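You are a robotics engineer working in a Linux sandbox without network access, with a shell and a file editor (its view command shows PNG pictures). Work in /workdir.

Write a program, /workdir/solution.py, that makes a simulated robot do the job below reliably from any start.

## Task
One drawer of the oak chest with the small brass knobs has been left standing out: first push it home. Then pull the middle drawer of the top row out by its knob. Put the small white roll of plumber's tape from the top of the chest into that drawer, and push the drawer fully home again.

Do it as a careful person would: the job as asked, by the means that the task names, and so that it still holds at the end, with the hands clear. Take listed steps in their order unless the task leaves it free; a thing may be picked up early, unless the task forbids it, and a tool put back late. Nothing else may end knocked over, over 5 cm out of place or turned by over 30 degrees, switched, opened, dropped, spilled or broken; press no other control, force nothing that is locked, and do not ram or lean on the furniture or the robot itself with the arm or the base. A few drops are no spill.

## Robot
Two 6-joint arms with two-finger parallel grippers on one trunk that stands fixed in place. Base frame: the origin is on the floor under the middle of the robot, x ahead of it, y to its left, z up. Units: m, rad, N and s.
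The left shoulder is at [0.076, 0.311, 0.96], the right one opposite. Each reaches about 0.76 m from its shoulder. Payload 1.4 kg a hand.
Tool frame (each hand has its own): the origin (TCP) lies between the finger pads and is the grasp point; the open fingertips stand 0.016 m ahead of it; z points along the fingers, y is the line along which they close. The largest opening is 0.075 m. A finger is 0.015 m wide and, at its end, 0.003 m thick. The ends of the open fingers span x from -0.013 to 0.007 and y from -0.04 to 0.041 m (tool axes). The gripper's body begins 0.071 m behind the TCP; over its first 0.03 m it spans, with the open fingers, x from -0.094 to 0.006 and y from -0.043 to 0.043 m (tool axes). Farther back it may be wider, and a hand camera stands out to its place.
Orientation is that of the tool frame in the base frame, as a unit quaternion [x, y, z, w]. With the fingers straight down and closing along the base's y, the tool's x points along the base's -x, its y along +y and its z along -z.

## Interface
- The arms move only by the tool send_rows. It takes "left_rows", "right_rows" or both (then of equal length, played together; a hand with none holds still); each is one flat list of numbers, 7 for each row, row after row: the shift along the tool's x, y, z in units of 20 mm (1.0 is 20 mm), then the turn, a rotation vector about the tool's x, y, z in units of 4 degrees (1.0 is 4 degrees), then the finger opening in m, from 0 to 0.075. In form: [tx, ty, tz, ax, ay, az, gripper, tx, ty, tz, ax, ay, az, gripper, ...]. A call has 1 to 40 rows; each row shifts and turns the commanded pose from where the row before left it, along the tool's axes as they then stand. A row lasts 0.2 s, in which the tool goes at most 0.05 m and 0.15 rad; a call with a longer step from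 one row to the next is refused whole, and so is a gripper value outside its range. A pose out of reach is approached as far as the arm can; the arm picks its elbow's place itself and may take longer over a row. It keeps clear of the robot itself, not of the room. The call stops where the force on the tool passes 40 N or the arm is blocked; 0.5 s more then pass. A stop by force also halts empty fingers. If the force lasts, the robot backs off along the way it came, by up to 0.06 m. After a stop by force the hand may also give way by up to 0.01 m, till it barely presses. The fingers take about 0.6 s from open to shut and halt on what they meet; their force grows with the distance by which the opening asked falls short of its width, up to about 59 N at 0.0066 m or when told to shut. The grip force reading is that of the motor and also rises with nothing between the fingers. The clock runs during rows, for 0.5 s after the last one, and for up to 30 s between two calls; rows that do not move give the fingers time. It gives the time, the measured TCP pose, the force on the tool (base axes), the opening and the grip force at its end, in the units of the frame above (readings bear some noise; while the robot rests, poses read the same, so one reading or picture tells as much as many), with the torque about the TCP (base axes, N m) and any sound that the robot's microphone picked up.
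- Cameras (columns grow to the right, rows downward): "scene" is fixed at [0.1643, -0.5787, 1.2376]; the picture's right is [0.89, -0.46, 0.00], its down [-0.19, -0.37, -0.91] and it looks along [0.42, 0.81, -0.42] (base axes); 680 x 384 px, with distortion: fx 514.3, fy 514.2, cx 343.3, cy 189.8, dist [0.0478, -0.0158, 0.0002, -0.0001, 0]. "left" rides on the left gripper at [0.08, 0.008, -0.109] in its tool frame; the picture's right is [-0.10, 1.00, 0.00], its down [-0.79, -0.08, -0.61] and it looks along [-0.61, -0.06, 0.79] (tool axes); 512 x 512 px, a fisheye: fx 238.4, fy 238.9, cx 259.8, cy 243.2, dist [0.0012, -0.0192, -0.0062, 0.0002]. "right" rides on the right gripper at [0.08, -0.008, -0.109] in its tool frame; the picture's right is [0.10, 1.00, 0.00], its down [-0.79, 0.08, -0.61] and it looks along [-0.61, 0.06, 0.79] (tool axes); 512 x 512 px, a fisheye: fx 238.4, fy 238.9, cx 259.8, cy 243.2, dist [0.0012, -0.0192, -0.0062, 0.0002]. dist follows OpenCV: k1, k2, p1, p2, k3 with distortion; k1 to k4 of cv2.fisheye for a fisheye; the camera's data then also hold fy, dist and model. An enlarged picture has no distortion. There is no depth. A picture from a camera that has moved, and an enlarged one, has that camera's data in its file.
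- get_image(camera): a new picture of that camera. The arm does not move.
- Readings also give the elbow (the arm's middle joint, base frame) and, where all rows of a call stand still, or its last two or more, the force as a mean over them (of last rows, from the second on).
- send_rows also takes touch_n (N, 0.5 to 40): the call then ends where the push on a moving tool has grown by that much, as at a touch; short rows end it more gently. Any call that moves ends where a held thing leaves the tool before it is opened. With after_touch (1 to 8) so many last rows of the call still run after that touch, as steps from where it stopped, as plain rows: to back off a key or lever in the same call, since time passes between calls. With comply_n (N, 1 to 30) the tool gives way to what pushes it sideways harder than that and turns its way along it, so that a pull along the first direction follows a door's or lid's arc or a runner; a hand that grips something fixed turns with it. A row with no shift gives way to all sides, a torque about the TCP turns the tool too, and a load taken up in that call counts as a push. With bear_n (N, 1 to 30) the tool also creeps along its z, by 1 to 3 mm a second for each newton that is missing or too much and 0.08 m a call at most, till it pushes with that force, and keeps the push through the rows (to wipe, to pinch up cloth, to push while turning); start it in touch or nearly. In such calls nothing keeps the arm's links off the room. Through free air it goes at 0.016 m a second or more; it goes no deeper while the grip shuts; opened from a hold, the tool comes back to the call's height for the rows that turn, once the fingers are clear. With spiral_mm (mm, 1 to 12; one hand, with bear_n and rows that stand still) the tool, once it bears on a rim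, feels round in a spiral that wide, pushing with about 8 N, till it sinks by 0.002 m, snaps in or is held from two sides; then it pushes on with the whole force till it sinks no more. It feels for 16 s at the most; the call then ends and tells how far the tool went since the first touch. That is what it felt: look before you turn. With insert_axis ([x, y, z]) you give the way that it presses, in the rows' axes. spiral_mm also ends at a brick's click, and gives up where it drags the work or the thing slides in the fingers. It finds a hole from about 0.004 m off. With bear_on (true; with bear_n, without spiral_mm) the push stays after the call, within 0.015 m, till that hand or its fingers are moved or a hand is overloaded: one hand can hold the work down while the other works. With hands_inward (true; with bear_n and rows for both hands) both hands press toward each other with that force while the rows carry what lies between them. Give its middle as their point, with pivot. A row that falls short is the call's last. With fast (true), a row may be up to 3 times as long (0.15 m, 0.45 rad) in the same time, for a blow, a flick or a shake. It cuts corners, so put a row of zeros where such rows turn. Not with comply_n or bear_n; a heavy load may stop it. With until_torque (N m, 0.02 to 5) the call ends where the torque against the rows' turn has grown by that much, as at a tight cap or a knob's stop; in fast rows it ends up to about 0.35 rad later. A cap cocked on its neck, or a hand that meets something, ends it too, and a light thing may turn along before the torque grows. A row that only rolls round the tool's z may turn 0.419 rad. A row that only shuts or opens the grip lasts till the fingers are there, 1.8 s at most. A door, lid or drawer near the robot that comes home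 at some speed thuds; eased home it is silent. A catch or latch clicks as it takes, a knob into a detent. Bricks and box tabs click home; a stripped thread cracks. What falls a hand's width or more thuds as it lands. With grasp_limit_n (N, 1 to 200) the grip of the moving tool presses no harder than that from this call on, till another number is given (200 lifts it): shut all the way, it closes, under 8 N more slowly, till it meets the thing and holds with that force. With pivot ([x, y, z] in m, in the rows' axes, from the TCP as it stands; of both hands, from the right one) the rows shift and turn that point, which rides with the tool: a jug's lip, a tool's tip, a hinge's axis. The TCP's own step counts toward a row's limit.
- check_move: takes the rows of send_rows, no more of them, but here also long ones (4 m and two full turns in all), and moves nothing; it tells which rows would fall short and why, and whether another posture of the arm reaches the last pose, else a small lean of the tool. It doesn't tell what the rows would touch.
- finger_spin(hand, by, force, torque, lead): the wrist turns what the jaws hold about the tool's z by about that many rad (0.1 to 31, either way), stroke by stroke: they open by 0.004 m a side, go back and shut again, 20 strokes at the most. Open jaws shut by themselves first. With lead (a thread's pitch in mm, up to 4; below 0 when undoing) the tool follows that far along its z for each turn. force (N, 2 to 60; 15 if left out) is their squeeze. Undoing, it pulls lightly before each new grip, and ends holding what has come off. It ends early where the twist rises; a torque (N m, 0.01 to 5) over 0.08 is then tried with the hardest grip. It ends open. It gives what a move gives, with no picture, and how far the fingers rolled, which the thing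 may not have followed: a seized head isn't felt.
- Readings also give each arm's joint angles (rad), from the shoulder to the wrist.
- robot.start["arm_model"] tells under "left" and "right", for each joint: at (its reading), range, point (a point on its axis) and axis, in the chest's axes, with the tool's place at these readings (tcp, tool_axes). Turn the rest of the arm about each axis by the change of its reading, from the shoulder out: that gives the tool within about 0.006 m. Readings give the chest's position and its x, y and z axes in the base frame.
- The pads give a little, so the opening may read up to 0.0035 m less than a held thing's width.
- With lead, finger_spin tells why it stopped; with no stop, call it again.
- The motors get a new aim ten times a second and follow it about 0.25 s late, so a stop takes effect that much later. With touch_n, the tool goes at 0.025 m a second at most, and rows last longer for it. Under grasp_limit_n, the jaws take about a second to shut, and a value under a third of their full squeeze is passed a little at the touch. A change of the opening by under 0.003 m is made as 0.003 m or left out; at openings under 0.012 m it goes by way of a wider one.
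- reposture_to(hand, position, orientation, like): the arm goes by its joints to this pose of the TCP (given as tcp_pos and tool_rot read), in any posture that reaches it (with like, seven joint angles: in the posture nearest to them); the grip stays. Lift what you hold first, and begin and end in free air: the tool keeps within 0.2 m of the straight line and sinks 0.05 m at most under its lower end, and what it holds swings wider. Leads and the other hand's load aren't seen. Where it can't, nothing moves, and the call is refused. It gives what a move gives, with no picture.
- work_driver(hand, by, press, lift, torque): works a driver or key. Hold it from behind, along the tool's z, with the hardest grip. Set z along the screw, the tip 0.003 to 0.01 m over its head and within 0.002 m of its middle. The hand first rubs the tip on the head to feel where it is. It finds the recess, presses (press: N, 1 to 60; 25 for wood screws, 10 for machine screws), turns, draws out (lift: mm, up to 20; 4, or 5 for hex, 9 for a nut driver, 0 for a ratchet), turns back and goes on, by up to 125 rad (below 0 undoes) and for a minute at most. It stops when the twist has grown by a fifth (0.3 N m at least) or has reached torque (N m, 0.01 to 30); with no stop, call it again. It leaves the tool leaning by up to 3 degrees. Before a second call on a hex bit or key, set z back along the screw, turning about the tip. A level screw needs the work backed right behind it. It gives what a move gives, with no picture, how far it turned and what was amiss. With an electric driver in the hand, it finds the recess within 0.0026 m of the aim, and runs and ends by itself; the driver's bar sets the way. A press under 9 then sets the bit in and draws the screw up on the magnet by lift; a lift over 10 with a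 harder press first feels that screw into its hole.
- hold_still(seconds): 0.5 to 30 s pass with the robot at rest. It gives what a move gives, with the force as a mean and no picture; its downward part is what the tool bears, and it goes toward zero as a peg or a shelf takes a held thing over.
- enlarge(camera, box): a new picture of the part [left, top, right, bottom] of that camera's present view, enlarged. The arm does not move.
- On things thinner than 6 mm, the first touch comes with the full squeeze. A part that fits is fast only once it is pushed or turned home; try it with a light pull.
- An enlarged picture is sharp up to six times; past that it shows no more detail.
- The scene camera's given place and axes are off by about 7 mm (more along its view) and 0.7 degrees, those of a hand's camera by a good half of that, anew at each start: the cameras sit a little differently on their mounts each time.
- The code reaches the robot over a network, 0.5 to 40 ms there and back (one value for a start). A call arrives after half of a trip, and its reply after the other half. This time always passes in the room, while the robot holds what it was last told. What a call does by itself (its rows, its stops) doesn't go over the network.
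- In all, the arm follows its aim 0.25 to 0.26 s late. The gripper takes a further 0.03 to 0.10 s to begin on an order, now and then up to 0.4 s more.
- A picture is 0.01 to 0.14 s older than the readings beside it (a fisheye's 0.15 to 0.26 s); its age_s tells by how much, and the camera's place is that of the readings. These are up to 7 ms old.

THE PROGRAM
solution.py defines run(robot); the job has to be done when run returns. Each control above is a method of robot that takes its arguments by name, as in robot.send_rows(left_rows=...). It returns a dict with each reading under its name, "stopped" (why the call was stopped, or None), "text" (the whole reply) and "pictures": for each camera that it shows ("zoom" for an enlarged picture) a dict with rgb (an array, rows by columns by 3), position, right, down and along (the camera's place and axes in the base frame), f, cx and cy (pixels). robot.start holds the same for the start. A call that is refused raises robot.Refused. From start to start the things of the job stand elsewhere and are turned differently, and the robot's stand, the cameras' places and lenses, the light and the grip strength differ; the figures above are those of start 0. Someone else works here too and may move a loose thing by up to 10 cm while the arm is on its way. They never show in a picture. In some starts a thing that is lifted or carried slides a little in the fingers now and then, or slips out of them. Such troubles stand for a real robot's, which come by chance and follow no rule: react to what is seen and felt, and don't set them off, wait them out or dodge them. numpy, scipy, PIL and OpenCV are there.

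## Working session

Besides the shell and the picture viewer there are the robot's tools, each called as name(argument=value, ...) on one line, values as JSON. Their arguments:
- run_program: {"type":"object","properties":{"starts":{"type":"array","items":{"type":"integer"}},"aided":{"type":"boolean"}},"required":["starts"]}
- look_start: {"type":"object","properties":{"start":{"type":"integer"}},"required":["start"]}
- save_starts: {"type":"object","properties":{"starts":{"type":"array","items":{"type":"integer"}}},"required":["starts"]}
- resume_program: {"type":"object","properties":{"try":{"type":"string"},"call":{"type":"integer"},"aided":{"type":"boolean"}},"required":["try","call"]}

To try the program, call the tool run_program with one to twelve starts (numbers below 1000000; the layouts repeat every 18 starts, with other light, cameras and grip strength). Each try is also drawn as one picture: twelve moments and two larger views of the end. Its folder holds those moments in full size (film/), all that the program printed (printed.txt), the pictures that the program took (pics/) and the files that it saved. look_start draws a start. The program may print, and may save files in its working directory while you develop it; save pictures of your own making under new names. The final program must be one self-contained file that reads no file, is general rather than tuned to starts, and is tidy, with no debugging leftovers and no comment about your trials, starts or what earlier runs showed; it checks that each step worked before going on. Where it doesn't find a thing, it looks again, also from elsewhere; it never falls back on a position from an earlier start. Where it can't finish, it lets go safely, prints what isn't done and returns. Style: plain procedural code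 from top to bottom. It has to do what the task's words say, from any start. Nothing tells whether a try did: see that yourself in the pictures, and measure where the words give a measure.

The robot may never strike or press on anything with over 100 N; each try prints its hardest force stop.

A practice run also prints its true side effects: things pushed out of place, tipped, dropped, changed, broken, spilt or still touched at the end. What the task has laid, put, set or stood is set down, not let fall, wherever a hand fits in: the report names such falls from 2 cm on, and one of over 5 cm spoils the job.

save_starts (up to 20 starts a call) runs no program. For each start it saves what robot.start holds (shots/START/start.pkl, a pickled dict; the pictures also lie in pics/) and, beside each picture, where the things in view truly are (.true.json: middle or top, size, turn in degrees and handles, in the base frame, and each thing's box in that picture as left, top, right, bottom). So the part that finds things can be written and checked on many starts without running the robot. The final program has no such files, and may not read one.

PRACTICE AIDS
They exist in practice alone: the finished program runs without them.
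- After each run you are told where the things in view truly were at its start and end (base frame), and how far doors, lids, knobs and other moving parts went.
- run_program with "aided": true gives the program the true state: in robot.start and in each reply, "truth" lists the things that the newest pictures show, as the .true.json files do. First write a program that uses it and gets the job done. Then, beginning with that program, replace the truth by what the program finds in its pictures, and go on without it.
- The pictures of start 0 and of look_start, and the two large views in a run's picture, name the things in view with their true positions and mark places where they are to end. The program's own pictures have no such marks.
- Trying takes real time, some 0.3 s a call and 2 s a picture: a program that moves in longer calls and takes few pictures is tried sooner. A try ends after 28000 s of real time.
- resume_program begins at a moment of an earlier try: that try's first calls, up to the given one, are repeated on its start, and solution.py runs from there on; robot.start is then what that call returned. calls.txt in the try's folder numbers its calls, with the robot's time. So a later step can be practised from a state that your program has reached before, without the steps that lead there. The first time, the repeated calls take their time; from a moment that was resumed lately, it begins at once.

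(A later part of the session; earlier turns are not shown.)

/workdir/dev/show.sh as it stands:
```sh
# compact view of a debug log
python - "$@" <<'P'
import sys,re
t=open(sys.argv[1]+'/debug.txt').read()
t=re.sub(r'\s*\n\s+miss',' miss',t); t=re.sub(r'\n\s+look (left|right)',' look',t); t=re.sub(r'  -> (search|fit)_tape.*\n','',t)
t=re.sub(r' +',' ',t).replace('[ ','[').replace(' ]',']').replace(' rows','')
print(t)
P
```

run_program(starts=[37,40,43,44,47,51,52,53], aided=false)

```text
start 37: the program ran to its end; ended at 274 s after 146 calls; force stops 0; side effects: none; picture: runs/014_start37/film.png
truly, at the start (base frame, m): elbows drawer middle [0.439, 0.117, 0.765], slid to 0.12 (shut 0.0, open 0.2); couplings drawer middle [0.559, -0.1, 0.765], slid to 0.0 (shut 0.0, open 0.2); thread tape middle [0.558, 0.065, 0.866], turned 154.0 degrees; copper elbow middle [0.393, 0.072, 0.744], turned -84.0 degrees; copper elbow middle [0.395, 0.125, 0.744], turned -98.0 degrees; copper elbow middle [0.388, 0.181, 0.744], turned -83.0 degrees; copper elbow middle [0.467, 0.122, 0.744], turned -95.0 degrees; copper elbow middle [0.467, 0.181, 0.744], turned -105.0 degrees
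truly, at the end (base frame, m): elbows drawer middle [0.559, 0.117, 0.765], slid to -0.0 (shut 0.0, open 0.2); couplings drawer middle [0.559, -0.1, 0.765], slid to -0.0 (shut 0.0, open 0.2); thread tape middle [0.557, -0.119, 0.742], turned 164.0 degrees; couplings drawer compartment top [0.605, -0.1, 0.736], turned -90.0 degrees; pipe caps drawer middle [0.559, -0.317, 0.765], slid to 0.0 (shut 0.0, open 0.2)
truly, parts that move: elbows drawer slides from 0 (shut) to 200 (open) mm: 120 at the start, -0 to 120 on the way, -0 at the end; couplings drawer slides from 0 (shut) to 200 (open) mm: 0 at the start, 0 to 134.9 on the way, -0 at the end; hinges drawer slides from 0 (shut) to 200 (open) mm: 0 at the start, 0 to 0 on the way, 0 at the end; knobs drawer slides from 0 (shut) to 200 (open) mm: 0 at the start, 0 to 0 on the way, 0 at the end; bobbers drawer slides from 0 (shut) to 200 (open) mm: 0 at the start, 0 to 0 on the way, 0 at the end; sinkers drawer slides from 0 (shut) to 200 (open) mm: 0 at the start, 0 to 0 on the way, 0 at the end; pipe caps drawer slides from 0 (shut) to 200 (open) mm: 0 at the start, 0 to 0 on the way, 0 at the end; corks drawer slides from 0 (shut) to 200 (open) mm: 0 at the start, 0 to 0 on the way, 0 at the end

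start 40: the program ran to its end; ended at 204 s after 114 calls; force stops 0; side effects: none; picture: runs/014_start40/film.png
truly, at the start (base frame, m): elbows drawer middle [0.589, 0.167, 0.765], slid to 0.12 (shut 0.0, open 0.2); couplings drawer middle [0.709, -0.05, 0.765], slid to 0.0 (shut 0.0, open 0.2); thread tape middle [0.721, -0.12, 0.866], turned -177.0 degrees; copper elbow middle [0.538, 0.231, 0.744], turned -83.0 degrees
truly, at the end (base frame, m): elbows drawer middle [0.709, 0.167, 0.765], slid to -0.0 (shut 0.0, open 0.2); couplings drawer middle [0.709, -0.05, 0.765], slid to -0.0 (shut 0.0, open 0.2); thread tape middle [0.729, -0.047, 0.742], turned -121.0 degrees
truly, parts that move: elbows drawer slides from 0 (shut) to 200 (open) mm: 120 at the start, -0 to 120 on the way, -0 at the end; couplings drawer slides from 0 (shut) to 200 (open) mm: 0 at the start, 0 to 188.7 on the way, -0 at the end; hinges drawer slides from 0 (shut) to 200 (open) mm: 0 at the start, 0 to 0 on the way, 0 at the end; knobs drawer slides from 0 (shut) to 200 (open) mm: 0 at the start, 0 to 0 on the way, 0 at the end; bobbers drawer slides from 0 (shut) to 200 (open) mm: 0 at the start, 0 to 0 on the way, 0 at the end; sinkers drawer slides from 0 (shut) to 200 (open) mm: 0 at the start, 0 to 0 on the way, 0 at the end; corks drawer slides from 0 (shut) to 200 (open) mm: 0 at the start, 0 to 0 on the way, 0 at the end; old keys drawer slides from 0 (shut) to 200 (open) mm: 0 at the start, 0 to 0 on the way, 0 at the end

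start 43: the program ran to its end; ended at 155 s after 83 calls; force stops 0; side effects: none; picture: runs/014_start43/film.png
truly, at the start (base frame, m): elbows drawer middle [0.334, 0.57, 0.765], slid to 0.12 (shut 0.0, open 0.2); couplings drawer middle [0.572, 0.501, 0.765], slid to 0.0 (shut 0.0, open 0.2); thread tape middle [0.68, 0.504, 0.866], turned -163.0 degrees; copper elbow middle [0.333, 0.506, 0.744], turned -39.0 degrees; copper elbow middle [0.297, 0.544, 0.744], turned -53.0 degrees; copper elbow middle [0.253, 0.579, 0.744], turned -38.0 degrees; copper elbow middle [0.35, 0.593, 0.744], turned -50.0 degrees; copper elbow middle [0.308, 0.635, 0.744], turned -60.0 degrees
truly, at the end (base frame, m): elbows drawer middle [0.418, 0.655, 0.765], slid to -0.0 (shut 0.0, open 0.2); couplings drawer middle [0.572, 0.501, 0.765], slid to -0.0 (shut 0.0, open 0.2); thread tape middle [0.588, 0.512, 0.742], turned 125.0 degrees
truly, parts that move: elbows drawer slides from 0 (shut) to 200 (open) mm: 120 at the start, -0 to 120 on the way, -0 at the end; couplings drawer slides from 0 (shut) to 200 (open) mm: 0 at the start, 0 to 189 on the way, -0 at the end; hinges drawer slides from 0 (shut) to 200 (open) mm: 0 at the start, 0 to 0 on the way, 0 at the end; bobbers drawer slides from 0 (shut) to 200 (open) mm: 0 at the start, 0 to 0 on the way, 0 at the end; knobs drawer slides from 0 (shut) to 200 (open) mm: 0 at the start, 0 to 0 on the way, 0 at the end; corks drawer slides from 0 (shut) to 200 (open) mm: 0 at the start, 0 to 0 on the way, 0 at the end; sinkers drawer slides from 0 (shut) to 200 (open) mm: 0 at the start, 0 to 0 on the way, 0 at the end; pipe caps drawer slides from 0 (shut) to 200 (open) mm: 0 at the start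, 0 to 0 on the way, 0 at the end

start 44: the program ran to its end; ended at 187 s after 109 calls; force stops 0; side effects: none; picture: runs/014_start44/film.png
truly, at the start (base frame, m): elbows drawer middle [0.589, 0.167, 0.765], slid to 0.12 (shut 0.0, open 0.2); couplings drawer middle [0.709, -0.05, 0.765], slid to 0.0 (shut 0.0, open 0.2); thread tape middle [0.708, -0.08, 0.866], turned -34.0 degrees
truly, at the end (base frame, m): elbows drawer middle [0.709, 0.167, 0.765], slid to -0.0 (shut 0.0, open 0.2); couplings drawer middle [0.709, -0.05, 0.765], slid to -0.0 (shut 0.0, open 0.2); thread tape middle [0.738, -0.049, 0.742], turned 58.0 degrees
truly, parts that move: elbows drawer slides from 0 (shut) to 200 (open) mm: 120 at the start, -0 to 120 on the way, -0 at the end; couplings drawer slides from 0 (shut) to 200 (open) mm: 0 at the start, 0 to 190.6 on the way, -0 at the end; pipe caps drawer slides from 0 (shut) to 200 (open) mm: 0 at the start, 0 to 0 on the way, 0 at the end; knobs drawer slides from 0 (shut) to 200 (open) mm: 0 at the start, 0 to 0 on the way, 0 at the end; hinges drawer slides from 0 (shut) to 200 (open) mm: 0 at the start, 0 to 0 on the way, 0 at the end; bobbers drawer slides from 0 (shut) to 200 (open) mm: 0 at the start, 0 to 0 on the way, 0 at the end; sinkers drawer slides from 0 (shut) to 200 (open) mm: 0 at the start, 0 to 0 on the way, 0 at the end; corks drawer slides from 0 (shut) to 200 (open) mm: 0 at the start, 0 to 0 on the way, 0 at the end

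start 47: the program ran to its end; ended at 201 s after 111 calls; force stops 0; side effects: none; picture: runs/014_start47/film.png
truly, at the start (base frame, m): elbows drawer middle [0.639, 0.167, 0.765], slid to 0.12 (shut 0.0, open 0.2); couplings drawer middle [0.759, -0.05, 0.765], slid to 0.0 (shut 0.0, open 0.2); thread tape middle [0.745, 0.029, 0.866], turned 154.0 degrees
truly, at the end (base frame, m): elbows drawer middle [0.759, 0.167, 0.765], slid to -0.0 (shut 0.0, open 0.2); couplings drawer middle [0.759, -0.05, 0.765], slid to -0.0 (shut 0.0, open 0.2); thread tape middle [0.786, -0.066, 0.742], turned -145.0 degrees
truly, parts that move: elbows drawer slides from 0 (shut) to 200 (open) mm: 120 at the start, -0 to 120 on the way, -0 at the end; couplings drawer slides from 0 (shut) to 200 (open) mm: 0 at the start, 0 to 191.8 on the way, -0 at the end; pipe caps drawer slides from 0 (shut) to 200 (open) mm: 0 at the start, 0 to 0 on the way, 0 at the end; knobs drawer slides from 0 (shut) to 200 (open) mm: 0 at the start, 0 to 0 on the way, 0 at the end; hinges drawer slides from 0 (shut) to 200 (open) mm: 0 at the start, 0 to 0 on the way, 0 at the end; bobbers drawer slides from 0 (shut) to 200 (open) mm: 0 at the start, 0 to 0 on the way, 0 at the end; sinkers drawer slides from 0 (shut) to 200 (open) mm: 0 at the start, 0 to 0 on the way, 0 at the end; corks drawer slides from 0 (shut) to 200 (open) mm: 0 at the start, 0 to 0 on the way, 0 at the end

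start 51: the program ran to its end; ended at 170 s after 88 calls; force stops 0; side effects: none; picture: runs/014_start51/film.png
truly, at the start (base frame, m): elbows drawer middle [0.589, 0.217, 0.765], slid to 0.12 (shut 0.0, open 0.2); couplings drawer middle [0.709, 0.0, 0.765], slid to 0.0 (shut 0.0, open 0.2); thread tape middle [0.64, 0.1, 0.866], turned -83.0 degrees; pipe caps drawer middle [0.709, -0.217, 0.765], slid to 0.0 (shut 0.0, open 0.2); brackets drawer middle [0.709, -0.217, 0.655], slid to 0.0 (shut 0.0, open 0.2); copper elbow middle [0.617, 0.222, 0.744], turned -95.0 degrees; copper elbow middle [0.617, 0.281, 0.744], turned -105.0 degrees
truly, at the end (base frame, m): elbows drawer middle [0.709, 0.217, 0.765], slid to -0.0 (shut 0.0, open 0.2); couplings drawer middle [0.709, 0.0, 0.765], slid to -0.0 (shut 0.0, open 0.2); thread tape middle [0.74, 0.019, 0.742], turned -153.0 degrees
truly, parts that move: elbows drawer slides from 0 (shut) to 200 (open) mm: 120 at the start, -0 to 120 on the way, -0 at the end; couplings drawer slides from 0 (shut) to 200 (open) mm: 0 at the start, 0 to 189.8 on the way, -0 at the end; pipe caps drawer slides from 0 (shut) to 200 (open) mm: 0 at the start, 0 to 0 on the way, 0 at the end; brackets drawer slides from 0 (shut) to 200 (open) mm: 0 at the start, 0 to 0 on the way, 0 at the end; knobs drawer slides from 0 (shut) to 200 (open) mm: 0 at the start, 0 to 0 on the way, 0 at the end; hinges drawer slides from 0 (shut) to 200 (open) mm: 0 at the start, 0 to 0 on the way, 0 at the end; bobbers drawer slides from 0 (shut) to 200 (open) mm: 0 at the start, 0 to 0 on the way, 0 at the end; sinkers drawer slides from 0 (shut) to 200 (open) mm: 0 at the start, 0 to 0 on the way, 0 at the end

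start 52: the program ran to its end; ended at 163 s after 87 calls; force stops 0; side effects: none; picture: runs/014_start52/film.png
truly, at the start (base frame, m): elbows drawer middle [0.589, 0.217, 0.765], slid to 0.12 (shut 0.0, open 0.2); couplings drawer middle [0.709, 0.0, 0.765], slid to 0.0 (shut 0.0, open 0.2); thread tape middle [0.707, 0.132, 0.866], turned -68.0 degrees; pipe caps drawer middle [0.709, -0.217, 0.765], slid to 0.0 (shut 0.0, open 0.2); brackets drawer middle [0.709, -0.217, 0.655], slid to 0.0 (shut 0.0, open 0.2); copper elbow middle [0.617, 0.222, 0.744], turned -95.0 degrees; copper elbow middle [0.617, 0.281, 0.744], turned -105.0 degrees
truly, at the end (base frame, m): elbows drawer middle [0.709, 0.217, 0.765], slid to -0.0 (shut 0.0, open 0.2); couplings drawer middle [0.709, 0.0, 0.765], slid to -0.0 (shut 0.0, open 0.2); thread tape middle [0.739, -0.001, 0.742], turned -151.0 degrees
truly, parts that move: elbows drawer slides from 0 (shut) to 200 (open) mm: 120 at the start, -0 to 120 on the way, -0 at the end; couplings drawer slides from 0 (shut) to 200 (open) mm: 0 at the start, 0 to 189.2 on the way, -0 at the end; pipe caps drawer slides from 0 (shut) to 200 (open) mm: 0 at the start, 0 to 0 on the way, 0 at the end; brackets drawer slides from 0 (shut) to 200 (open) mm: 0 at the start, 0 to 0 on the way, 0 at the end; hinges drawer slides from 0 (shut) to 200 (open) mm: 0 at the start, 0 to 0 on the way, 0 at the end; knobs drawer slides from 0 (shut) to 200 (open) mm: 0 at the start, 0 to 0 on the way, 0 at the end; bobbers drawer slides from 0 (shut) to 200 (open) mm: 0 at the start, 0 to 0 on the way, 0 at the end; sinkers drawer slides from 0 (shut) to 200 (open) mm: 0 at the start, 0 to 0 on the way, 0 at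 the end

start 53: the program ran to its end; ended at 168 s after 90 calls; force stops 0; side effects: none; picture: runs/014_start53/film.png
truly, at the start (base frame, m): elbows drawer middle [0.539, 0.167, 0.765], slid to 0.12 (shut 0.0, open 0.2); couplings drawer middle [0.659, -0.05, 0.765], slid to 0.0 (shut 0.0, open 0.2); thread tape middle [0.611, 0.104, 0.866], turned 52.0 degrees; pipe caps drawer middle [0.659, -0.267, 0.765], slid to 0.0 (shut 0.0, open 0.2); brackets drawer middle [0.659, -0.267, 0.655], slid to 0.0 (shut 0.0, open 0.2); knobs drawer middle [0.659, -0.05, 0.655], slid to 0.0 (shut 0.0, open 0.2); line drawer middle [0.659, -0.267, 0.545], slid to 0.0 (shut 0.0, open 0.2)
truly, at the end (base frame, m): elbows drawer middle [0.659, 0.167, 0.765], slid to -0.0 (shut 0.0, open 0.2); couplings drawer middle [0.659, -0.05, 0.765], slid to -0.0 (shut 0.0, open 0.2); thread tape middle [0.693, -0.029, 0.742], turned -21.0 degrees
truly, parts that move: elbows drawer slides from 0 (shut) to 200 (open) mm: 120 at the start, -0 to 120 on the way, -0 at the end; couplings drawer slides from 0 (shut) to 200 (open) mm: 0 at the start, 0 to 183 on the way, -0 at the end; pipe caps drawer slides from 0 (shut) to 200 (open) mm: 0 at the start, 0 to 0 on the way, 0 at the end; brackets drawer slides from 0 (shut) to 200 (open) mm: 0 at the start, 0 to 0 on the way, 0 at the end; knobs drawer slides from 0 (shut) to 200 (open) mm: 0 at the start, 0 to 0 on the way, 0 at the end; line drawer slides from 0 (shut) to 200 (open) mm: 0 at the start, 0 to 0 on the way, 0 at the end; hinges drawer slides from 0 (shut) to 200 (open) mm: 0 at the start, 0 to 0 on the way, 0 at the end; bobbers drawer slides from 0 (shut) to 200 (open) mm: 0 at the start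, 0 to 0 on the way, 0 at the end
```

```bash
cd /workdir && sh dev/show.sh runs/014_start37 | cut -c1-260
```

```text
start 
 #1 get_image look labels 14 used [-0.1 -0.1 0. 0. -0. -0.]
 -> find_open_drawer 0
== push_home 0
 -> plan_push right <[-132.1 144.9 804.8] h45 t70 r-0> <[-12.1 144.9 804.8] h45 t70 r-0>
== travel right <[-150.4 144.9 843.5] h45 t70 r-0>
 #2 5.6 r 15 <[-153.5 141.6 838.8] h45 t69 r0> w0.0 F[0. 0.3 1.8] miss [-3.1 -3.4 -4.6 -0.8 0.9 0.2] slack 0.41
 #3 6.7 r 1 <[-150. 145.2 843.2] h45 t70 r-0> w0.0 F[-1.2 -2.4 0.9] miss [0.5 0.3 -0.3 -0.1 0.1 0.1] slack 0.42
 #4 get_image look labels 2 used [-4.7 -2.4 -2.8 -0.2 0.7 0.5]
 #5 8.8 r 4 <[-138.9 147. 808.2] h45 t71 r0> w0.0 F[-1.6 -0.4 2.7] miss [1.2 2.1 3.3 0.8 -0.6 -0.1] slack 0.25
 #6 10.8 r 5 <[-123.7 154.2 797.] h50 t68 r2> w0.0 F[-7.7 -2.6 2.7] miss [-23.6 9.3 -7.9 0.3 2.9 5.1] slack 0.34
 #7 13.5 r 9 <[-80.2 153. 796.6] h49 t68 r3> w0.0 F[-9.8 0.8 2.9] miss [-20.1 8.1 -8.3 -0.1 3.5 4.3] slack 0.45
 #8 16.1 r 8 <[-30.2 141.9 799.4] h46 t68 r1> w0.0 F[-10.6 2.7 1.3] miss [-10.1 -3. -5.4 -0.6 1.8 1.4] slack 0.51
 #9 17.9 r 4 <[-21.5 141.4 799.8] h45 t68 r-0> w0.0 F[-9.8 -0.9 2.] miss [-1.4 -3.5 -5.1 -1.4 0.8 0.1] slack 0.52
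 #10 20.6 r 9 <[-16.7 140.7 800.2] h45 t69 r-1> w0.0 F[-10. -0.6 0.6] miss [-1.2 -4.2 -4.6 -1.2 0.2 -0.2] slack 0.51
 #11 23.4 r 9 <[-10.1 140. 800.7] h44 t69 r-0> w0.0 F[-10.9 -0.2 3.] miss [0.6 -4.9 -4.1 -1. 0.6 -0.7] slack 0.53
 #12 26.1 r 9 <[-8.5 139.7 800.9] h45 t69 r0> w0.0 F[-15.9 -4.6 3.1] miss [-4.4 -5.2 -4. -0.5 0.9 0.] slack 0.53
 #13 28.9 r 9 <[-11.7 135.5 797.6] h47 t68 r1> w0.0 F[-0.2 1.3 -0.6] miss [50.9 -1.2 32.1 3.6 -8.3 -7.3] slack 0.55
 #14 30.6 r 4 <[-74.8 129. 796.6] h45 t67 r0> w0.0 F[2.7 1.2 -4.5] miss [7. -6.5 -1. -0.9 -0.1 -1.9] slack 0.42
 #15 31.8 r 1 <[-81. 135.8 799.7] h46 t69 r1> w0.0 F[1.3 0.4 2.3] miss [0.7 0.4 2.1 0.3 -0.7 -0.5] slack 0.38
 #16 get_image look labels 3 used [0.4 -1.8 0.1 -0.3 0.3 0.3]
 -> measure_drawer 0.0000
== pull_out 
 -> plan_pull right <[-30. -0.7 764.5] h20 t60 r0> 0.0909
== travel right <[-81.9 -30.7 764.5] h20 t60 r0>
 #17 34.6 r 6 <[-80.8 -29.9 765.5] h20 t60 r-0> w50.2 F[1.3 0.3 3.] miss [1.2 0.8 1. 0. -0.5 -0.2] slack 0.24
 #18 get_image look labels 9 used [1.5 2. 2. 0.3 0.1 0.7]
 #19 36.6 r 3 <[-53.9 -14.1 765.5] h20 t61 r0> w50.2 F[-0.6 -0.5 2.3] miss [2. 1.6 1. 0.6 -0.4 -0.3] slack 0.33
 #20 38.1 r 3 <[-28.9 -0. 765.5] h20 t61 r0> w50.2 F[-2. -0.3 2.2] miss [1.1 0.7 1. 0.4 -0.4 -0.] slack 0.44
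 #21 39.3 r 1 <[-30.4 -0. 763.3] h20 t60 r-0> w50.2 F[-0.1 0.1 -2.4] miss [-0.4 0.6 -1.3 -0.2 0.2 0.1] slack 0.45
 #22 get_image look labels 7 used [0.4 0.1 0.9 0.1 0.2 0.2]
 #23 41.6 r 3 <[-28.9 -1.9 764.] h20 t60 r-0> w23.3 F[-0.6 -0.9 0.1] 
 #24 44.6 r 10 <[-118.1 -2.8 763.2] h19 t60 r-1> w23.3 F[9.4 1.7 -3.8] miss [4.7 -0.9 -0.8 -0. -0.2 -0.3] slack 0.24
 #25 45.9 r 2 <[-122.8 -2.7 763.5] h19 t59 r-1> w23.3 F[9.2 1.1 -4.7] miss [0. -0.8 -0.5 -0.3 0.4 -0.4] slack 0.23
 #26 47.1 r 1 <[-120.7 -1.5 764.2] h19 t59 r-1> w23.3 F[1.9 -2.2 -1.1] miss [-2.1 2.7 1.8 0.4 -0.2 0.5] slack 0.24
 #27 48.8 r 3 <[-122.5 -3. 762.8] h19 t59 r-1> w50.3 F[0.4 1. -3.1] 
 #28 51.0 r 6 <[-123.7 -3.3 824.3] h20 t59 r-1> w50.3 F[0.4 -1. -3.2] miss [-1.2 -0.3 1.4 0.1 -0.1 0.2] slack 0.22
 #29 get_image look labels 8 used [0.1 -0.9 0.4 -0. 0.1 0.1]
 -> measure_drawer 0.0907
 -> plan_pull right <[-112.3 -0.4 768.2] h170 t45 r45> 0.1425
== travel right <[-157.3 29.6 794.2] h170 t45 r45>
 #30 58.7 r 30 <[-163.7 22.3 800.6] h169 t47 r47> w50.3 F[-0.2 -1.1 2.5] miss [-6.5 -7.2 6.4 -2.1 0. -0.2] slack 0.04
 #31 60.1 r 2 <[-158.4 30.2 793.8] h170 t46 r45> w50.3 F[-3.1 -3.6 0.8] miss [-1.1 0.6 -0.4 -0.3 0.2 -0.] slack 0.06
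 #32 get_image look labels 1 used [2.1 -0.5 0.7 -0. -0.2 0.2]
 #33 62.4 r 5 <[-145.2 -3. 765.1] h171 t46 r45> w50.3 F[-0.7 -1.8 -0.2] miss [-3. -2.5 -3.2 -0.4 0.4 0.1] slack 0.17
 #34 63.5 r 1 <[-142.3 -0.3 766.4] h170 t45 r45> w50.3 F[-0.5 0.1 -0.8] miss [-0.1 0.1 -1.8 0.1 -0. 0.1] slack 0.17
 #35 65.3 r 4 <[-111.9 0. 768.6] h170 t45 r45> w50.3 F[-2.5 -2.8 1.3] miss [0.3 0.5 0.4 0.1 0.2 -0.] slack 0.12
 #36 get_image look labels 1 used [0.3 -0.1 0.1 0. -0.1 -0.2]
 #37 67.4 r 3 <[-112.1 -1.3 769.4] h170 t46 r45> w23.2 F[0.8 1.5 0.5] 
 #38 69.6 r 6 <[-135.9 1.1 769.1] h168 t45 r43> w23.0 F[11. 0.3 -2.2] miss [30.9 2.4 -0.3 1.2 -5.6 3.1] slack 0.20
 #39 71.7 r 8 <[-157.3 1. 769.1] h168 t45 r44> w23.0 F[8.3 -4.5 -1.4] ["right hand out of reach, approached as far as the arm can: row 8 (row 8: the arm would meet the robot's body; short by 0.004 m and 0.017 rad)"] miss [9.5 2.2 -0.3 0.7 -3.1 0.7] slack 0.24
 #40 72.9 r 3 <[-160.4 1.1 769.2] h168 t45 r44> w23.0 F[7.5 -6. -1.2] ["right hand out of reach, approached as far as the arm can: row 3 (row 3: the arm would meet the robot's body; short by 0.003 m and 0.017 rad)"] miss [6.5 2.4 -0.3 0.6 -2.3 0.1] slack 0.24
 #41 73.6 r 2 <[-160.5 1.1 769.2] h168 t45 r44> w23.0 F[7.7 -6.3 -0.6] ["right hand out of reach, approached as far as the arm can: row 1 (row 1: the arm would meet the robot's body; short by 0.007 m and 0.035 rad)"] miss [6.4 2.4 -0.3 0.6 -2.2 -0.1] slack 0.2
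 #42 74.4 r 2 <[-160.5 1.1 769.2] h168 t45 r44> w23.0 F[6.8 -5. 0.] ["right hand out of reach, approached as far as the arm can: row 1 (row 1: the arm would meet the robot's body; short by 0.003 m and 0.017 rad)"] miss [6.4 2.4 -0.3 0.6 -2.2 -0.1] slack 0.24
 #43 76.8 r 7 <[-156.1 -1. 769.4] h165 t46 r45> w23.0 F[-4.3 -2.6 5.5] miss [-49.3 -12.8 1.4 -3.8 12.3 -4.1] slack 0.24
 #44 78.5 r 3 <[-147.7 4.7 763.9] h164 t44 r42> w49.9 F[-2.7 -2. 3.6] 
 #45 80.7 r 6 <[-155.4 38.4 809.3] h162 t43 r40> w50.0 F[0.6 -0.7 -0.8] miss [5.8 3.7 -4.7 1.1 -3. 0.1] slack 0.13
 #46 81.8 r 1 <[-161.2 35.2 815.2] h164 t43 r42> w50.0 F[-0.2 -0.3 -1.7] miss [0. 0.4 1.2 0.4 -0.2 -0.5] slack 0.08
 #47 get_image look labels 1 used [0.2 -0.1 -0.3 0.1 -0.1 -0.]
== travel right <[-250.9 4.1 964.9] h-0 t30 r0>
 #48 89.3 r 30 <[-249.3 -3. 967.7] h-1 t32 r-2> w50.0 F[-0.6 3.3 1.4] miss [1.6 -7.1 2.8 -1.6 -1.5 -1.4] slack 0.47
 #49 90.5 r 1 <[-251.6 3.6 964.1] h-0 t30 r-0> w50.0 F[-1.5 -0.1 0.5] miss [-0.7 -0.5 -0.9 -0.1 0.1 -0.4] slack 0.50
 #50 get_image look labels 12 used [-1. 0.1 -0.3 0.1 -0.2 0.1]
 -> measure_drawer 0.1344
 -> plan_pull left <[-154.4 0. 768.] h-180 t15 r-15> 0.1489
== travel right <[-171.1 -332.3 1027.9] h-31 t16 r-1>
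 #51 94.5 r 12 <[-174.1 -328.2 1027.] h-31 t14 r-1> w50.0 F[-2.3 2. -2.6] miss [-3. 4.1 -0.9 1.4 1.5 -0.4] slack 0.26
 #52 95.7 r 1 <[-169.9 -332.8 1028.5] h-30 t16 r-1> w50.0 F[3. -0.7 2.4] miss [1.2 -0.5 0.6 -0.2 -0.3 0.2] slack 0.30
== travel left <[-169.9 0. 826.] h-180 t15 r-15>
 #53 103.0 l 30 <[-170. -1.1 827.1] h180 t15 r-15> w50.0 F[-3.1 6.8 0.] miss [-0.1 -1.1 1.1 -0.1 0.3 0.1] slack 0.10
 #54 get_image look labels 0 UNUSED [0. 0. 0. 0. 0. 0.]
 #55 105.0 l 4 <[-162.3 0.6 797.] h180 t15 r-15> w50.0 F[-1.2 2. 1.7] miss [-0.2 0.6 0. 0.2 0. -0.2] slack 0.10
 #56 106.8 l 4 <[-153.2 -0.9 768.4] h-180 t15 r-15> w50.0 F[-3.8 5.1 1.3] miss [1.2 -0.9 0.4 0.1 -0.1 0.1] slack 0.09
 #57 get_image look labels 0 UNUSED [0. 0. 0. 0. 0. 0.]
 #58 108.8 l 3 <[-152.2 -3.9 765.4] h180 t14 r-14> w22.4 F[0. -0.5 0.7] 
 #59 110.1 l 2 <[-155.7 -5.9 766.] h180 t14 r-14> w22.3 F[5.2 -7.2 -1.7] miss [14. -2. 0.6 -0.9 -1.4 -0.5] slack 0.10
 #60 111.9 l 4 <[-156.9 -6.5 766.1] h-180 t14 r-14> w22.3 F[7.7 -6.2 -3.] miss [12.8 -2.6 0.7 -0.9 -2.4 -0.5] slack 0.11
 #61 113.3 l 4 <[-157.7 -6.7 765.7] h-180 t14 r-14> w22.4 F[5.8 6.7 -3.7] ["left hand out of reach, approached as far as the arm can: row 4 (row 4: the arm would meet the robot's body; short by 0.004 m and 0.017 rad)"] miss [12. -2.8 0.3 -0.9 -2.4 -0.4] slack 
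 #62 114.0 l 4 <[-157.7 -6.7 765.7] h-180 t14 r-14> w22.4 F[6. 6.7 -2.5] ["left hand out of reach, approached as far as the arm can: row 1 (row 1: the arm would meet the robot's body; short by 0.003 m and 0.017 rad)"] miss [12. -2.8 0.3 -0.9 -2.4 -0.4] slack 0
 #63 114.8 l 4 <[-157.8 -6.7 765.7] h-180 t14 r-14> w22.4 F[5.9 7.1 -3.] ["left hand out of reach, approached as far as the arm can: row 1 (row 1: the arm would meet the robot's body; short by 0.003 m and 0.017 rad)"] miss [11.9 -2.8 0.3 -0.9 -2.4 -0.4] slack 
 #64 117.3 l 8 <[-150.4 -4.8 764.8] h-179 t14 r-13> w22.3 F[-4.8 0.2 4.3] miss [-49.1 13.6 -2.9 3.8 8.1 2.1] slack 0.11
 #65 119.1 l 3 <[-146.3 -11.2 764.2] h-180 t13 r-12> w50.3 F[-2.4 -1.5 2.6] 
 #66 121.2 l 6 <[-155.9 -7.6 817.5] h-180 t14 r-12> w50.3 F[1.5 -1.3 -1.5] miss [5.9 3.6 -4.7 0.1 -1.1 0.1] slack 0.12
 #67 get_image look labels 0 UNUSED [0. 0. 0. 0. 0. 0.]
== travel left <[-260.3 -10. 966.3] h-0 t30 r0>
 #68 129.1 l 32 <[-260.9 -9.6 969.3] h-0 t31 r0> w50.3 F[-1.3 6.9 -2.] miss [-0.5 0.4 3. 0. -1.1 -0.1] slack 0.23
 #69 get_image look labels 12 used [2.6 6.4 -7.2 3.7 -0.7 -1.4]
 -> measure_drawer 0.1336
 -> plan_pull left <[-153.6 0. 767.7] h-180 t5 r0> 0.1532
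== travel left <[-183.6 0. 819.6] h-180 t5 r0>
 #70 136.7 l 29 <[-183.7 15. 822.1] h-179 t6 r-5> w50.3 F[-2.4 3.9 0.] miss [-0.1 15. 2.5 4.9 -0.8 1.1] slack 0.13
 #71 138.1 l 2 <[-184.6 1.3 818.] h180 t5 r-0> w50.3 F[2.4 -5.6 -0.4] miss [-1. 1.3 -1.6 0. 0.2 -0.1] slack 0.10
 #72 get_image look labels 0 UNUSED [0. 0. 0. 0. 0. 0.]
 #73 139.8 l 3 <[-168.7 1. 794.8] h-180 t5 r-0> w50.3 F[-2.5 4.6 0.2] miss [-0.1 1. 1.2 0.1 0.1 0.1] slack 0.07
 #74 141.5 l 4 <[-154.1 -0.1 767.] h-180 t5 r0> w50.3 F[-3.6 4.6 1.2] miss [-0.6 -0.1 -0.7 -0.1 0.1 0.1] slack 0.04
 #75 get_image look labels 0 UNUSED [0. 0. 0. 0. 0. 0.]
 #76 143.4 l 3 <[-153.6 0.2 767.1] h-180 t5 r-0> w23.5 F[-3. 3. 1.4] 
 #77 144.9 l 3 <[-157.9 -1.8 768.2] h180 t2 r1> w23.5 F[5.6 -4. -1.8] miss [18.4 -2. 1.1 -0.7 -3.2 -0.1] slack 0.07
 #78 146.9 l 5 <[-159.3 -2.1 768.4] h180 t2 r1> w23.5 F[9.1 -1.8 -3.1] miss [16.9 -2.3 1.3 -0.9 -3.3 -0.1] slack 0.07
 #79 148.5 l 5 <[-159.7 -2.1 768.5] h-180 t2 r1> w23.5 F[7. 5.7 -4.9] ["left hand out of reach, approached as far as the arm can: row 5 (row 5: the arm would meet the robot's body; short by 0.003 m and 0.017 rad)"] miss [16.5 -2.3 1.4 -0.9 -3.2 0.] slack 0.07
 #80 149.2 l 5 <[-159.7 -2.1 768.5] h-180 t2 r1> w23.5 F[7.2 3.8 -5.6] ["left hand out of reach, approached as far as the arm can: row 1 (row 1: the arm would meet the robot's body; short by 0.003 m and 0.017 rad)"] miss [16.5 -2.3 1.4 -0.9 -3.2 0.] slack 0.07
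 #81 150.0 l 5 <[-159.7 -2.1 768.5] h-180 t2 r1> w23.5 F[4.8 4.4 -6.1] ["left hand out of reach, approached as far as the arm can: row 1 (row 1: the arm would meet the robot's body; short by 0.003 m and 0.017 rad)"] miss [16.5 -2.3 1.4 -0.9 -3.2 0.] slack 0.07
 #82 153.0 l 10 <[-151.9 0.2 766.9] h-180 t1 r1> w23.5 F[-4.3 -1. 8.4] miss [-68.7 12.4 -7.5 3.7 13. 0.6] slack 0.07
 #83 154.7 l 3 <[-142.8 -6. 763.6] h180 t3 r2> w50.5 F[-4.6 0.9 4.5] 
 #84 156.9 l 6 <[-160.2 -6.3 809.6] h180 t6 r2> w50.5 F[3.5 -5.1 -1.6] miss [12.6 -0.3 -6. 0.1 -3.7 -0.1] slack 0.11
 #85 158.3 l 2 <[-171.2 -4.2 814.5] h-180 t3 r2> w50.5 F[0.7 1.1 -2.1] miss [1.6 1.8 -1.1 0.3 -0.8 0.5] slack 0.12
 #86 get_image look labels 0 UNUSED [0. 0. 0. 0. 0. 0.]
== travel left <[-260. -10. 966.3] h-0 t30 r0>
 #87 165.4 l 29 <[-260.6 5.5 967.9] h1 t31 r4> w50.5 F[-0.2 5.9 -1.9] miss [-0.6 15.5 1.6 4.3 -0.8 1.5] slack 0.16
 #88 166.7 l 2 <[-260.6 -9.4 962.8] h0 t30 r0> w50.5 F[0.2 -5.6 -0.4] miss [-0.6 0.6 -3.5 0.3 0. 0.2] slack 0.27
 #89 get_image look labels 12 used [-0. 0.5 -0.7 0.1 0. 0.1]
 -> measure_drawer 0.1334
== put_tape_away 
 #90 get_image look labels 13 used [0. 0.1 -0.1 0. 0. 0.]
== travel left <[-9.2 36.4 1009.2] h-20 t35 r-0>
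 #91 170.7 l 9 <[-15.4 37.9 1008.] h-20 t33 r-1> w75.0 F[-5. 6.3 -3.8] miss [-6.2 1.5 -1.1 -0.2 2.3 0.] slack 0.17
 #92 171.9 l 1 <[-10.9 35.7 1005.8] h-20 t34 r-0> w75.0 F[4.8 -4.8 2.2] miss [-1.7 -0.7 -3.3 0.1 0.8 -0.2] slack 0.18
 #93 get_image look labels 2 used [-0.3 -2. 2. -0.3 -0.1 -0.1]
 -> find_tape [100. 164. 860.]
 -> plan_release <[-39.4 -18.7 768.4] h10 t41 r-10> 0.2611
 -> plan_release <[-40.3 -38. 766.] h0 t41 r-10> 0.2468
 -> plan_grasp left <[98.7 164. 878.4] h-0 t28 r0>
== take_tape left <[98.7 164. 878.4] h-0 t28 r0> [100. 164. 860.]
== travel left <[28.7 164. 938.4] h-0 t28 r0>
 #94 177.0 l 6 <[29.3 167.1 935.4] h0 t28 r1> w75.0 F[4.4 -3.6 1.5] miss [0.6 3.1 -3.1 0.6 0.1 0.2] slack 0.42
 #95 get_image look labels 4 used [1. -2.2 4.3 -0.6 -0.2 -0.4]
 #96 enlarge 
 -> sight_tape [104.2 165.5 859.1]
 #97 180.0 l 8 <[93.3 165.5 907.1] h0 t28 r0> w75.0 F[-6.5 2.5 -0.9] miss [0.5 0. -0.4 0. -0.1 0.1] slack 0.26
 #98 get_image look labels 0 UNUSED [0. 0. 0. 0. 0. 0.]
 #99 enlarge 
 -> take_tape False
 #100 get_image look labels 0 UNUSED [0. 0. 0. 0. 0. 0.]
 -> find_tape [82. 242. 860.]
 -> plan_release <[-39.4 -18.7 768.4] h10 t41 r-10> 0.2611
 -> plan_release <[-41.1 -38. 767.2] h0 t41 r-10> 0.2925
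 -> plan_grasp left <[80.7 242. 878.4] h-0 t28 r0>
== take_tape left <[80.7 242. 878.4] h-0 t28 r0> [82. 242. 860.]
== travel left <[10.7 242. 938.4] h-0 t28 r0>
 #101 184.4 l 4 <[11.6 241.4 939.] h0 t28 r-0> w75.0 F[4.7 -2.2 1.] miss [0.9 -0.6 0.6 -0.3 0.2 0.] slack 0.58
 #102 get_image look labels 6 used [-0.2 -1.2 4.6 -0.4 -0.4 -0.3]
 #103 enlarge 
 -> sight_tape [88. 246.5 860.]
 #104 187.6 l 8 <[75.2 247.3 905.1] h0 t28 r0> w75.0 F[-5.4 2.7 -1.4] miss [-1.4 0.8 -3.3 0. 0.4 0.3] slack 0.46
 #105 188.7 l 1 <[76.4 244.9 909.5] h-0 t28 r0> w75.0 F[-3.8 1.2 -1.1] miss [-0.2 -1.6 1. 0.1 -0. -0.4] slack 0.45
 #106 get_image look labels 2 used [1.2 0.5 1.7 -0.4 -0.2 0.1]
 #107 enlarge 
 -> sight_tape [88.6 246.5 856.4]
 #108 190.9 l 4 <[88.3 247.1 895.5] h-0 t28 r0> w75.0 F[-5.3 0.5 -0.7] miss [1. 0.6 0.7 0.3 -0.1 -0.2] slack 0.44
 #109 192.7 l 4 <[86.9 245.2 875.2] h-0 t28 r-0> w75.0 F[-1.2 0.2 2.] miss [-0.3 -1.3 0.4 -0.1 0.1 -0.4] slack 0.47
 #110 195.2 l 3 <[86.8 245.3 872.9] h-0 t28 r-0> w50.9 F[-0.4 -0.1 2.7] 
 #111 197.0 l 4 <[89. 246.9 908.8] h0 t28 r0> w50.9 F[0.6 -0.8 -2.1] miss [1.7 0.4 -1. 0.1 0.3 0.2] slack 0.41
 -> take_tape True
== set_into_drawer left
 -> plan_release <[-39.3 -20.3 766.7] h10 t41 r-10> 0.2052
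== travel left <[-39.3 -20.3 925.7] h10 t41 r-10> 0.0800
 #112 202.8 l 19 <[-36.7 -16.9 933.] h9 t43 r-9> w50.9 F[-0.5 0.7 0.6] miss [2.6 3.3 7.3 1.1 -1.7 -0.3] slack 0.32
 #113 203.9 l 1 <[-36.9 -18.5 927.5] h11 t41 r-10> w50.9 F[-2.8 2.4 -1.9] miss [2.3 1.8 1.8 0.1 -0.3 0.6] slack 0.31
 #114 205.7 l 4 <[-41.5 -20.2 890.] h10 t41 r-10> w50.9 F[0.6 0.1 1.9] miss [-2.2 0. 2. 0.3 0.2 -0.1] slack 0.37
 #115 207.5 l 4 <[-39.5 -20.3 850.3] h10 t41 r-10> w50.9 F[-0.6 0.8 1.8] miss [-0.2 0. 0.1 -0.1 0. 0.] slack 0.42
 #116 209.2 l 4 <[-38.8 -20.8 812.1] h10 t41 r-10> w50.9 F[-1.3 -0.4 1.] miss [0.4 -0.5 -0.3 -0.4 -0.3 -0.1] slack 0.46
 #117 211.0 l 4 <[-41.5 -19.6 771.3] h10 t41 r-10> w50.9 F[-2.8 3.7 0.9] miss [-2.2 0.7 -3.4 0.2 0.1 0.] slack 0.47
 #118 212.2 l 1 <[-39.8 -20.2 774.] h10 t41 r-10> w50.9 F[-0.9 0.2 -0.8] miss [-0.5 0.1 -0.7 0.3 0.1 -0.3] slack 0.47
 #119 213.8 l 3 <[-40.1 -19.5 762.1] h10 t41 r-10> w50.9 F[-0.2 -0.2 2.7] miss [-0.4 0.7 -1.9 0. 0.3 -0.1] slack 0.47
 #120 215.3 l 3 <[-41.1 -20.9 757.9] h9 t41 r-10> w50.9 F[-2.9 5.5 5.1] miss [-1.4 -0.7 5.8 -0. 0.1 -0.3] slack 0.47
 #121 216.9 l 3 <[-39.7 -20.1 756.9] h9 t41 r-10> w50.9 F[-5.2 6.2 8.2] miss [0.1 0.1 9. 0.1 0. -0.2] slack 0.47
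== let_go left 0.0600
 #122 218.8 l 3 <[-39.5 -20.4 756.6] h9 t41 r-10> w59.9 F[-5.1 7.5 8.2] 
 #123 220.4 l 3 <[-39.5 -19.1 769.2] h10 t41 r-9> w59.9 F[0.6 -1.7 -3.5] miss [-0. 1.3 -20.1 0.5 0.4 0.3] slack 0.46
 #124 222.4 l 5 <[-39.4 -21.1 824.2] h9 t41 r-10> w59.9 F[-0.4 -0.2 -1.6] miss [0. -0.7 2.3 -0.3 -0.4 0.] slack 0.45
 #125 223.9 l 3 <[-37.4 -20.2 859.] h10 t41 r-10> w59.9 F[-0.5 0.1 -2.9] miss [2. 0.3 4.3 -0.4 -0.3 0.1] slack 0.42
 #126 225.5 l 3 <[-37.7 -22.5 897.4] h10 t42 r-11> w59.9 F[-0.8 1.9 -1.2] miss [1.7 -2. 10. -1.2 -0.5 0.5] slack 0.37
 #127 226.8 l 2 <[-38.7 -21.6 921.7] h9 t41 r-10> w59.9 F[-0.8 2.2 -1.] miss [0.7 -1.2 1.7 -0.2 -0.2 0.] slack 0.32
 #128 get_image look labels 3 used [1.2 1.7 -0.4 0.1 -0.1 0.]
 -> find_tape [-33.4 -21. 736.]
== push_home 1
 -> plan_push right <[-145.3 48.1 807.8] h45 t60 r0> <[-11.9 48.1 807.8] h45 t60 r0>
== travel left <[-175.4 537.2 1022.8] h28 t15 r3>
 #129 232.5 l 20 <[-177.1 529.4 1023.5] h28 t13 r0> w74.9 F[-1.4 -3.2 -2.1] miss [-1.7 -7.8 0.8 -3.2 0.8 1.] slack 0.27
 #130 233.6 l 1 <[-175.1 536.6 1023.3] h27 t15 r2> w74.9 F[0.4 1.8 0.1] miss [0.2 -0.7 0.5 -0.1 -0.4 -0.5] slack 0.31
== travel right <[-153.3 48.1 847.8] h45 t60 r0>
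 #131 238.0 r 16 <[-155.5 46. 848.8] h45 t60 r0> w0.0 F[-0.5 -0.4 2.8] miss [-2.2 -2. 1. 0.1 -0.1 0.2] slack 0.22
 #132 get_image look labels 3 used [0. -1.4 -0.2 -0.2 -0.1 -0.]
 #133 240.4 r 5 <[-153.4 48.7 807.8] h45 t60 r0> w0.0 F[-0.3 -1.1 2.5] miss [-0.1 0.6 -0. 0. 0.3 -0.1] slack 0.21
 #134 242.5 r 6 <[-139.5 53.4 794.2] h50 t57 r4> w0.0 F[-10.4 -3.3 4.4] miss [-30.7 5.3 -13.6 0.3 5.6 5.] slack 0.31
 #135 245.5 r 10 <[-89.5 51.4 793.7] h48 t56 r4> w0.0 F[-11.2 0.4 2.4] miss [-25.1 3.3 -14.1 -0.6 5.6 3.4] slack 0.48
 #136 248.3 r 9 <[-37.8 42.9 799.1] h46 t56 r2> w0.0 F[-12.1 0.9 -0.3] miss [-17.9 -5.2 -8.7 -1.1 4.3 1.] slack 0.63
 #137 250.6 r 7 <[-23.5 41.9 800.4] h45 t58 r-0> w0.0 F[-11.9 0. -0.9] miss [-3.6 -6.2 -7.4 -1.6 1.2 0.3] slack 0.65
 #138 254.0 r 12 <[-17.9 42.1 801.3] h44 t59 r-1> w0.0 F[-10.7 -0.5 -0.2] miss [-0.4 -6. -6.5 -1.5 0.4 -0.6] slack 0.66
 #139 257.1 r 11 <[-11.6 41.5 803.8] h44 t59 r-0> w0.0 F[-12.4 -0.7 -1.4] miss [0.3 -6.6 -4. -1.2 0.6 -1.4] slack 0.68
 #140 260.1 r 10 <[-9.1 41.3 804.4] h44 t59 r0> w0.0 F[-15.8 -3.5 1.] miss [-3.5 -6.8 -3.4 -0.6 1.1 -0.6] slack 0.69
 #141 263.1 r 10 <[-8.6 42.3 804.2] h45 t58 r1> w0.0 F[-19.7 -7.3 3.] miss [-5.5 -5.8 -3.6 -0.7 1.7 -0.1] slack 0.71
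 #142 266.6 r 13 <[-11.4 39.6 798.6] h47 t57 r3> w0.0 F[-5.9 0. 2.3] miss [75. 22.5 49.5 6.6 -15.6 -3.9] slack 0.73
 #143 268.4 r 4 <[-62.3 32.1 816.] h44 t57 r0> w0.0 F[3.5 0.5 -1.5] miss [16.8 -7.6 -0.6 -1.3 -2.3 -2.9] slack 0.50
 #144 269.6 r 1 <[-76.3 40.1 818.2] h47 t57 r2> w0.0 F[2.5 0.9 -2.6] miss [2.7 0.4 1.6 0.4 -0.8 -0.5] slack 0.48
 #145 get_image look labels 6 used [0.3 -1. 0.3 -0.2 0.1 -0.]
 -> measure_drawer 0.0000
== travel right <[-175.6 -327.2 1031.4] h-31 t14 r-1>
 #146 274.0 r 15 <[-174.6 -328.6 1028.] h-31 t13 r-1> w0.0 F[-1.8 2.7 -3.1] miss [1. -1.4 -3.4 0.2 0.2 -0.3] slack 0.25
```

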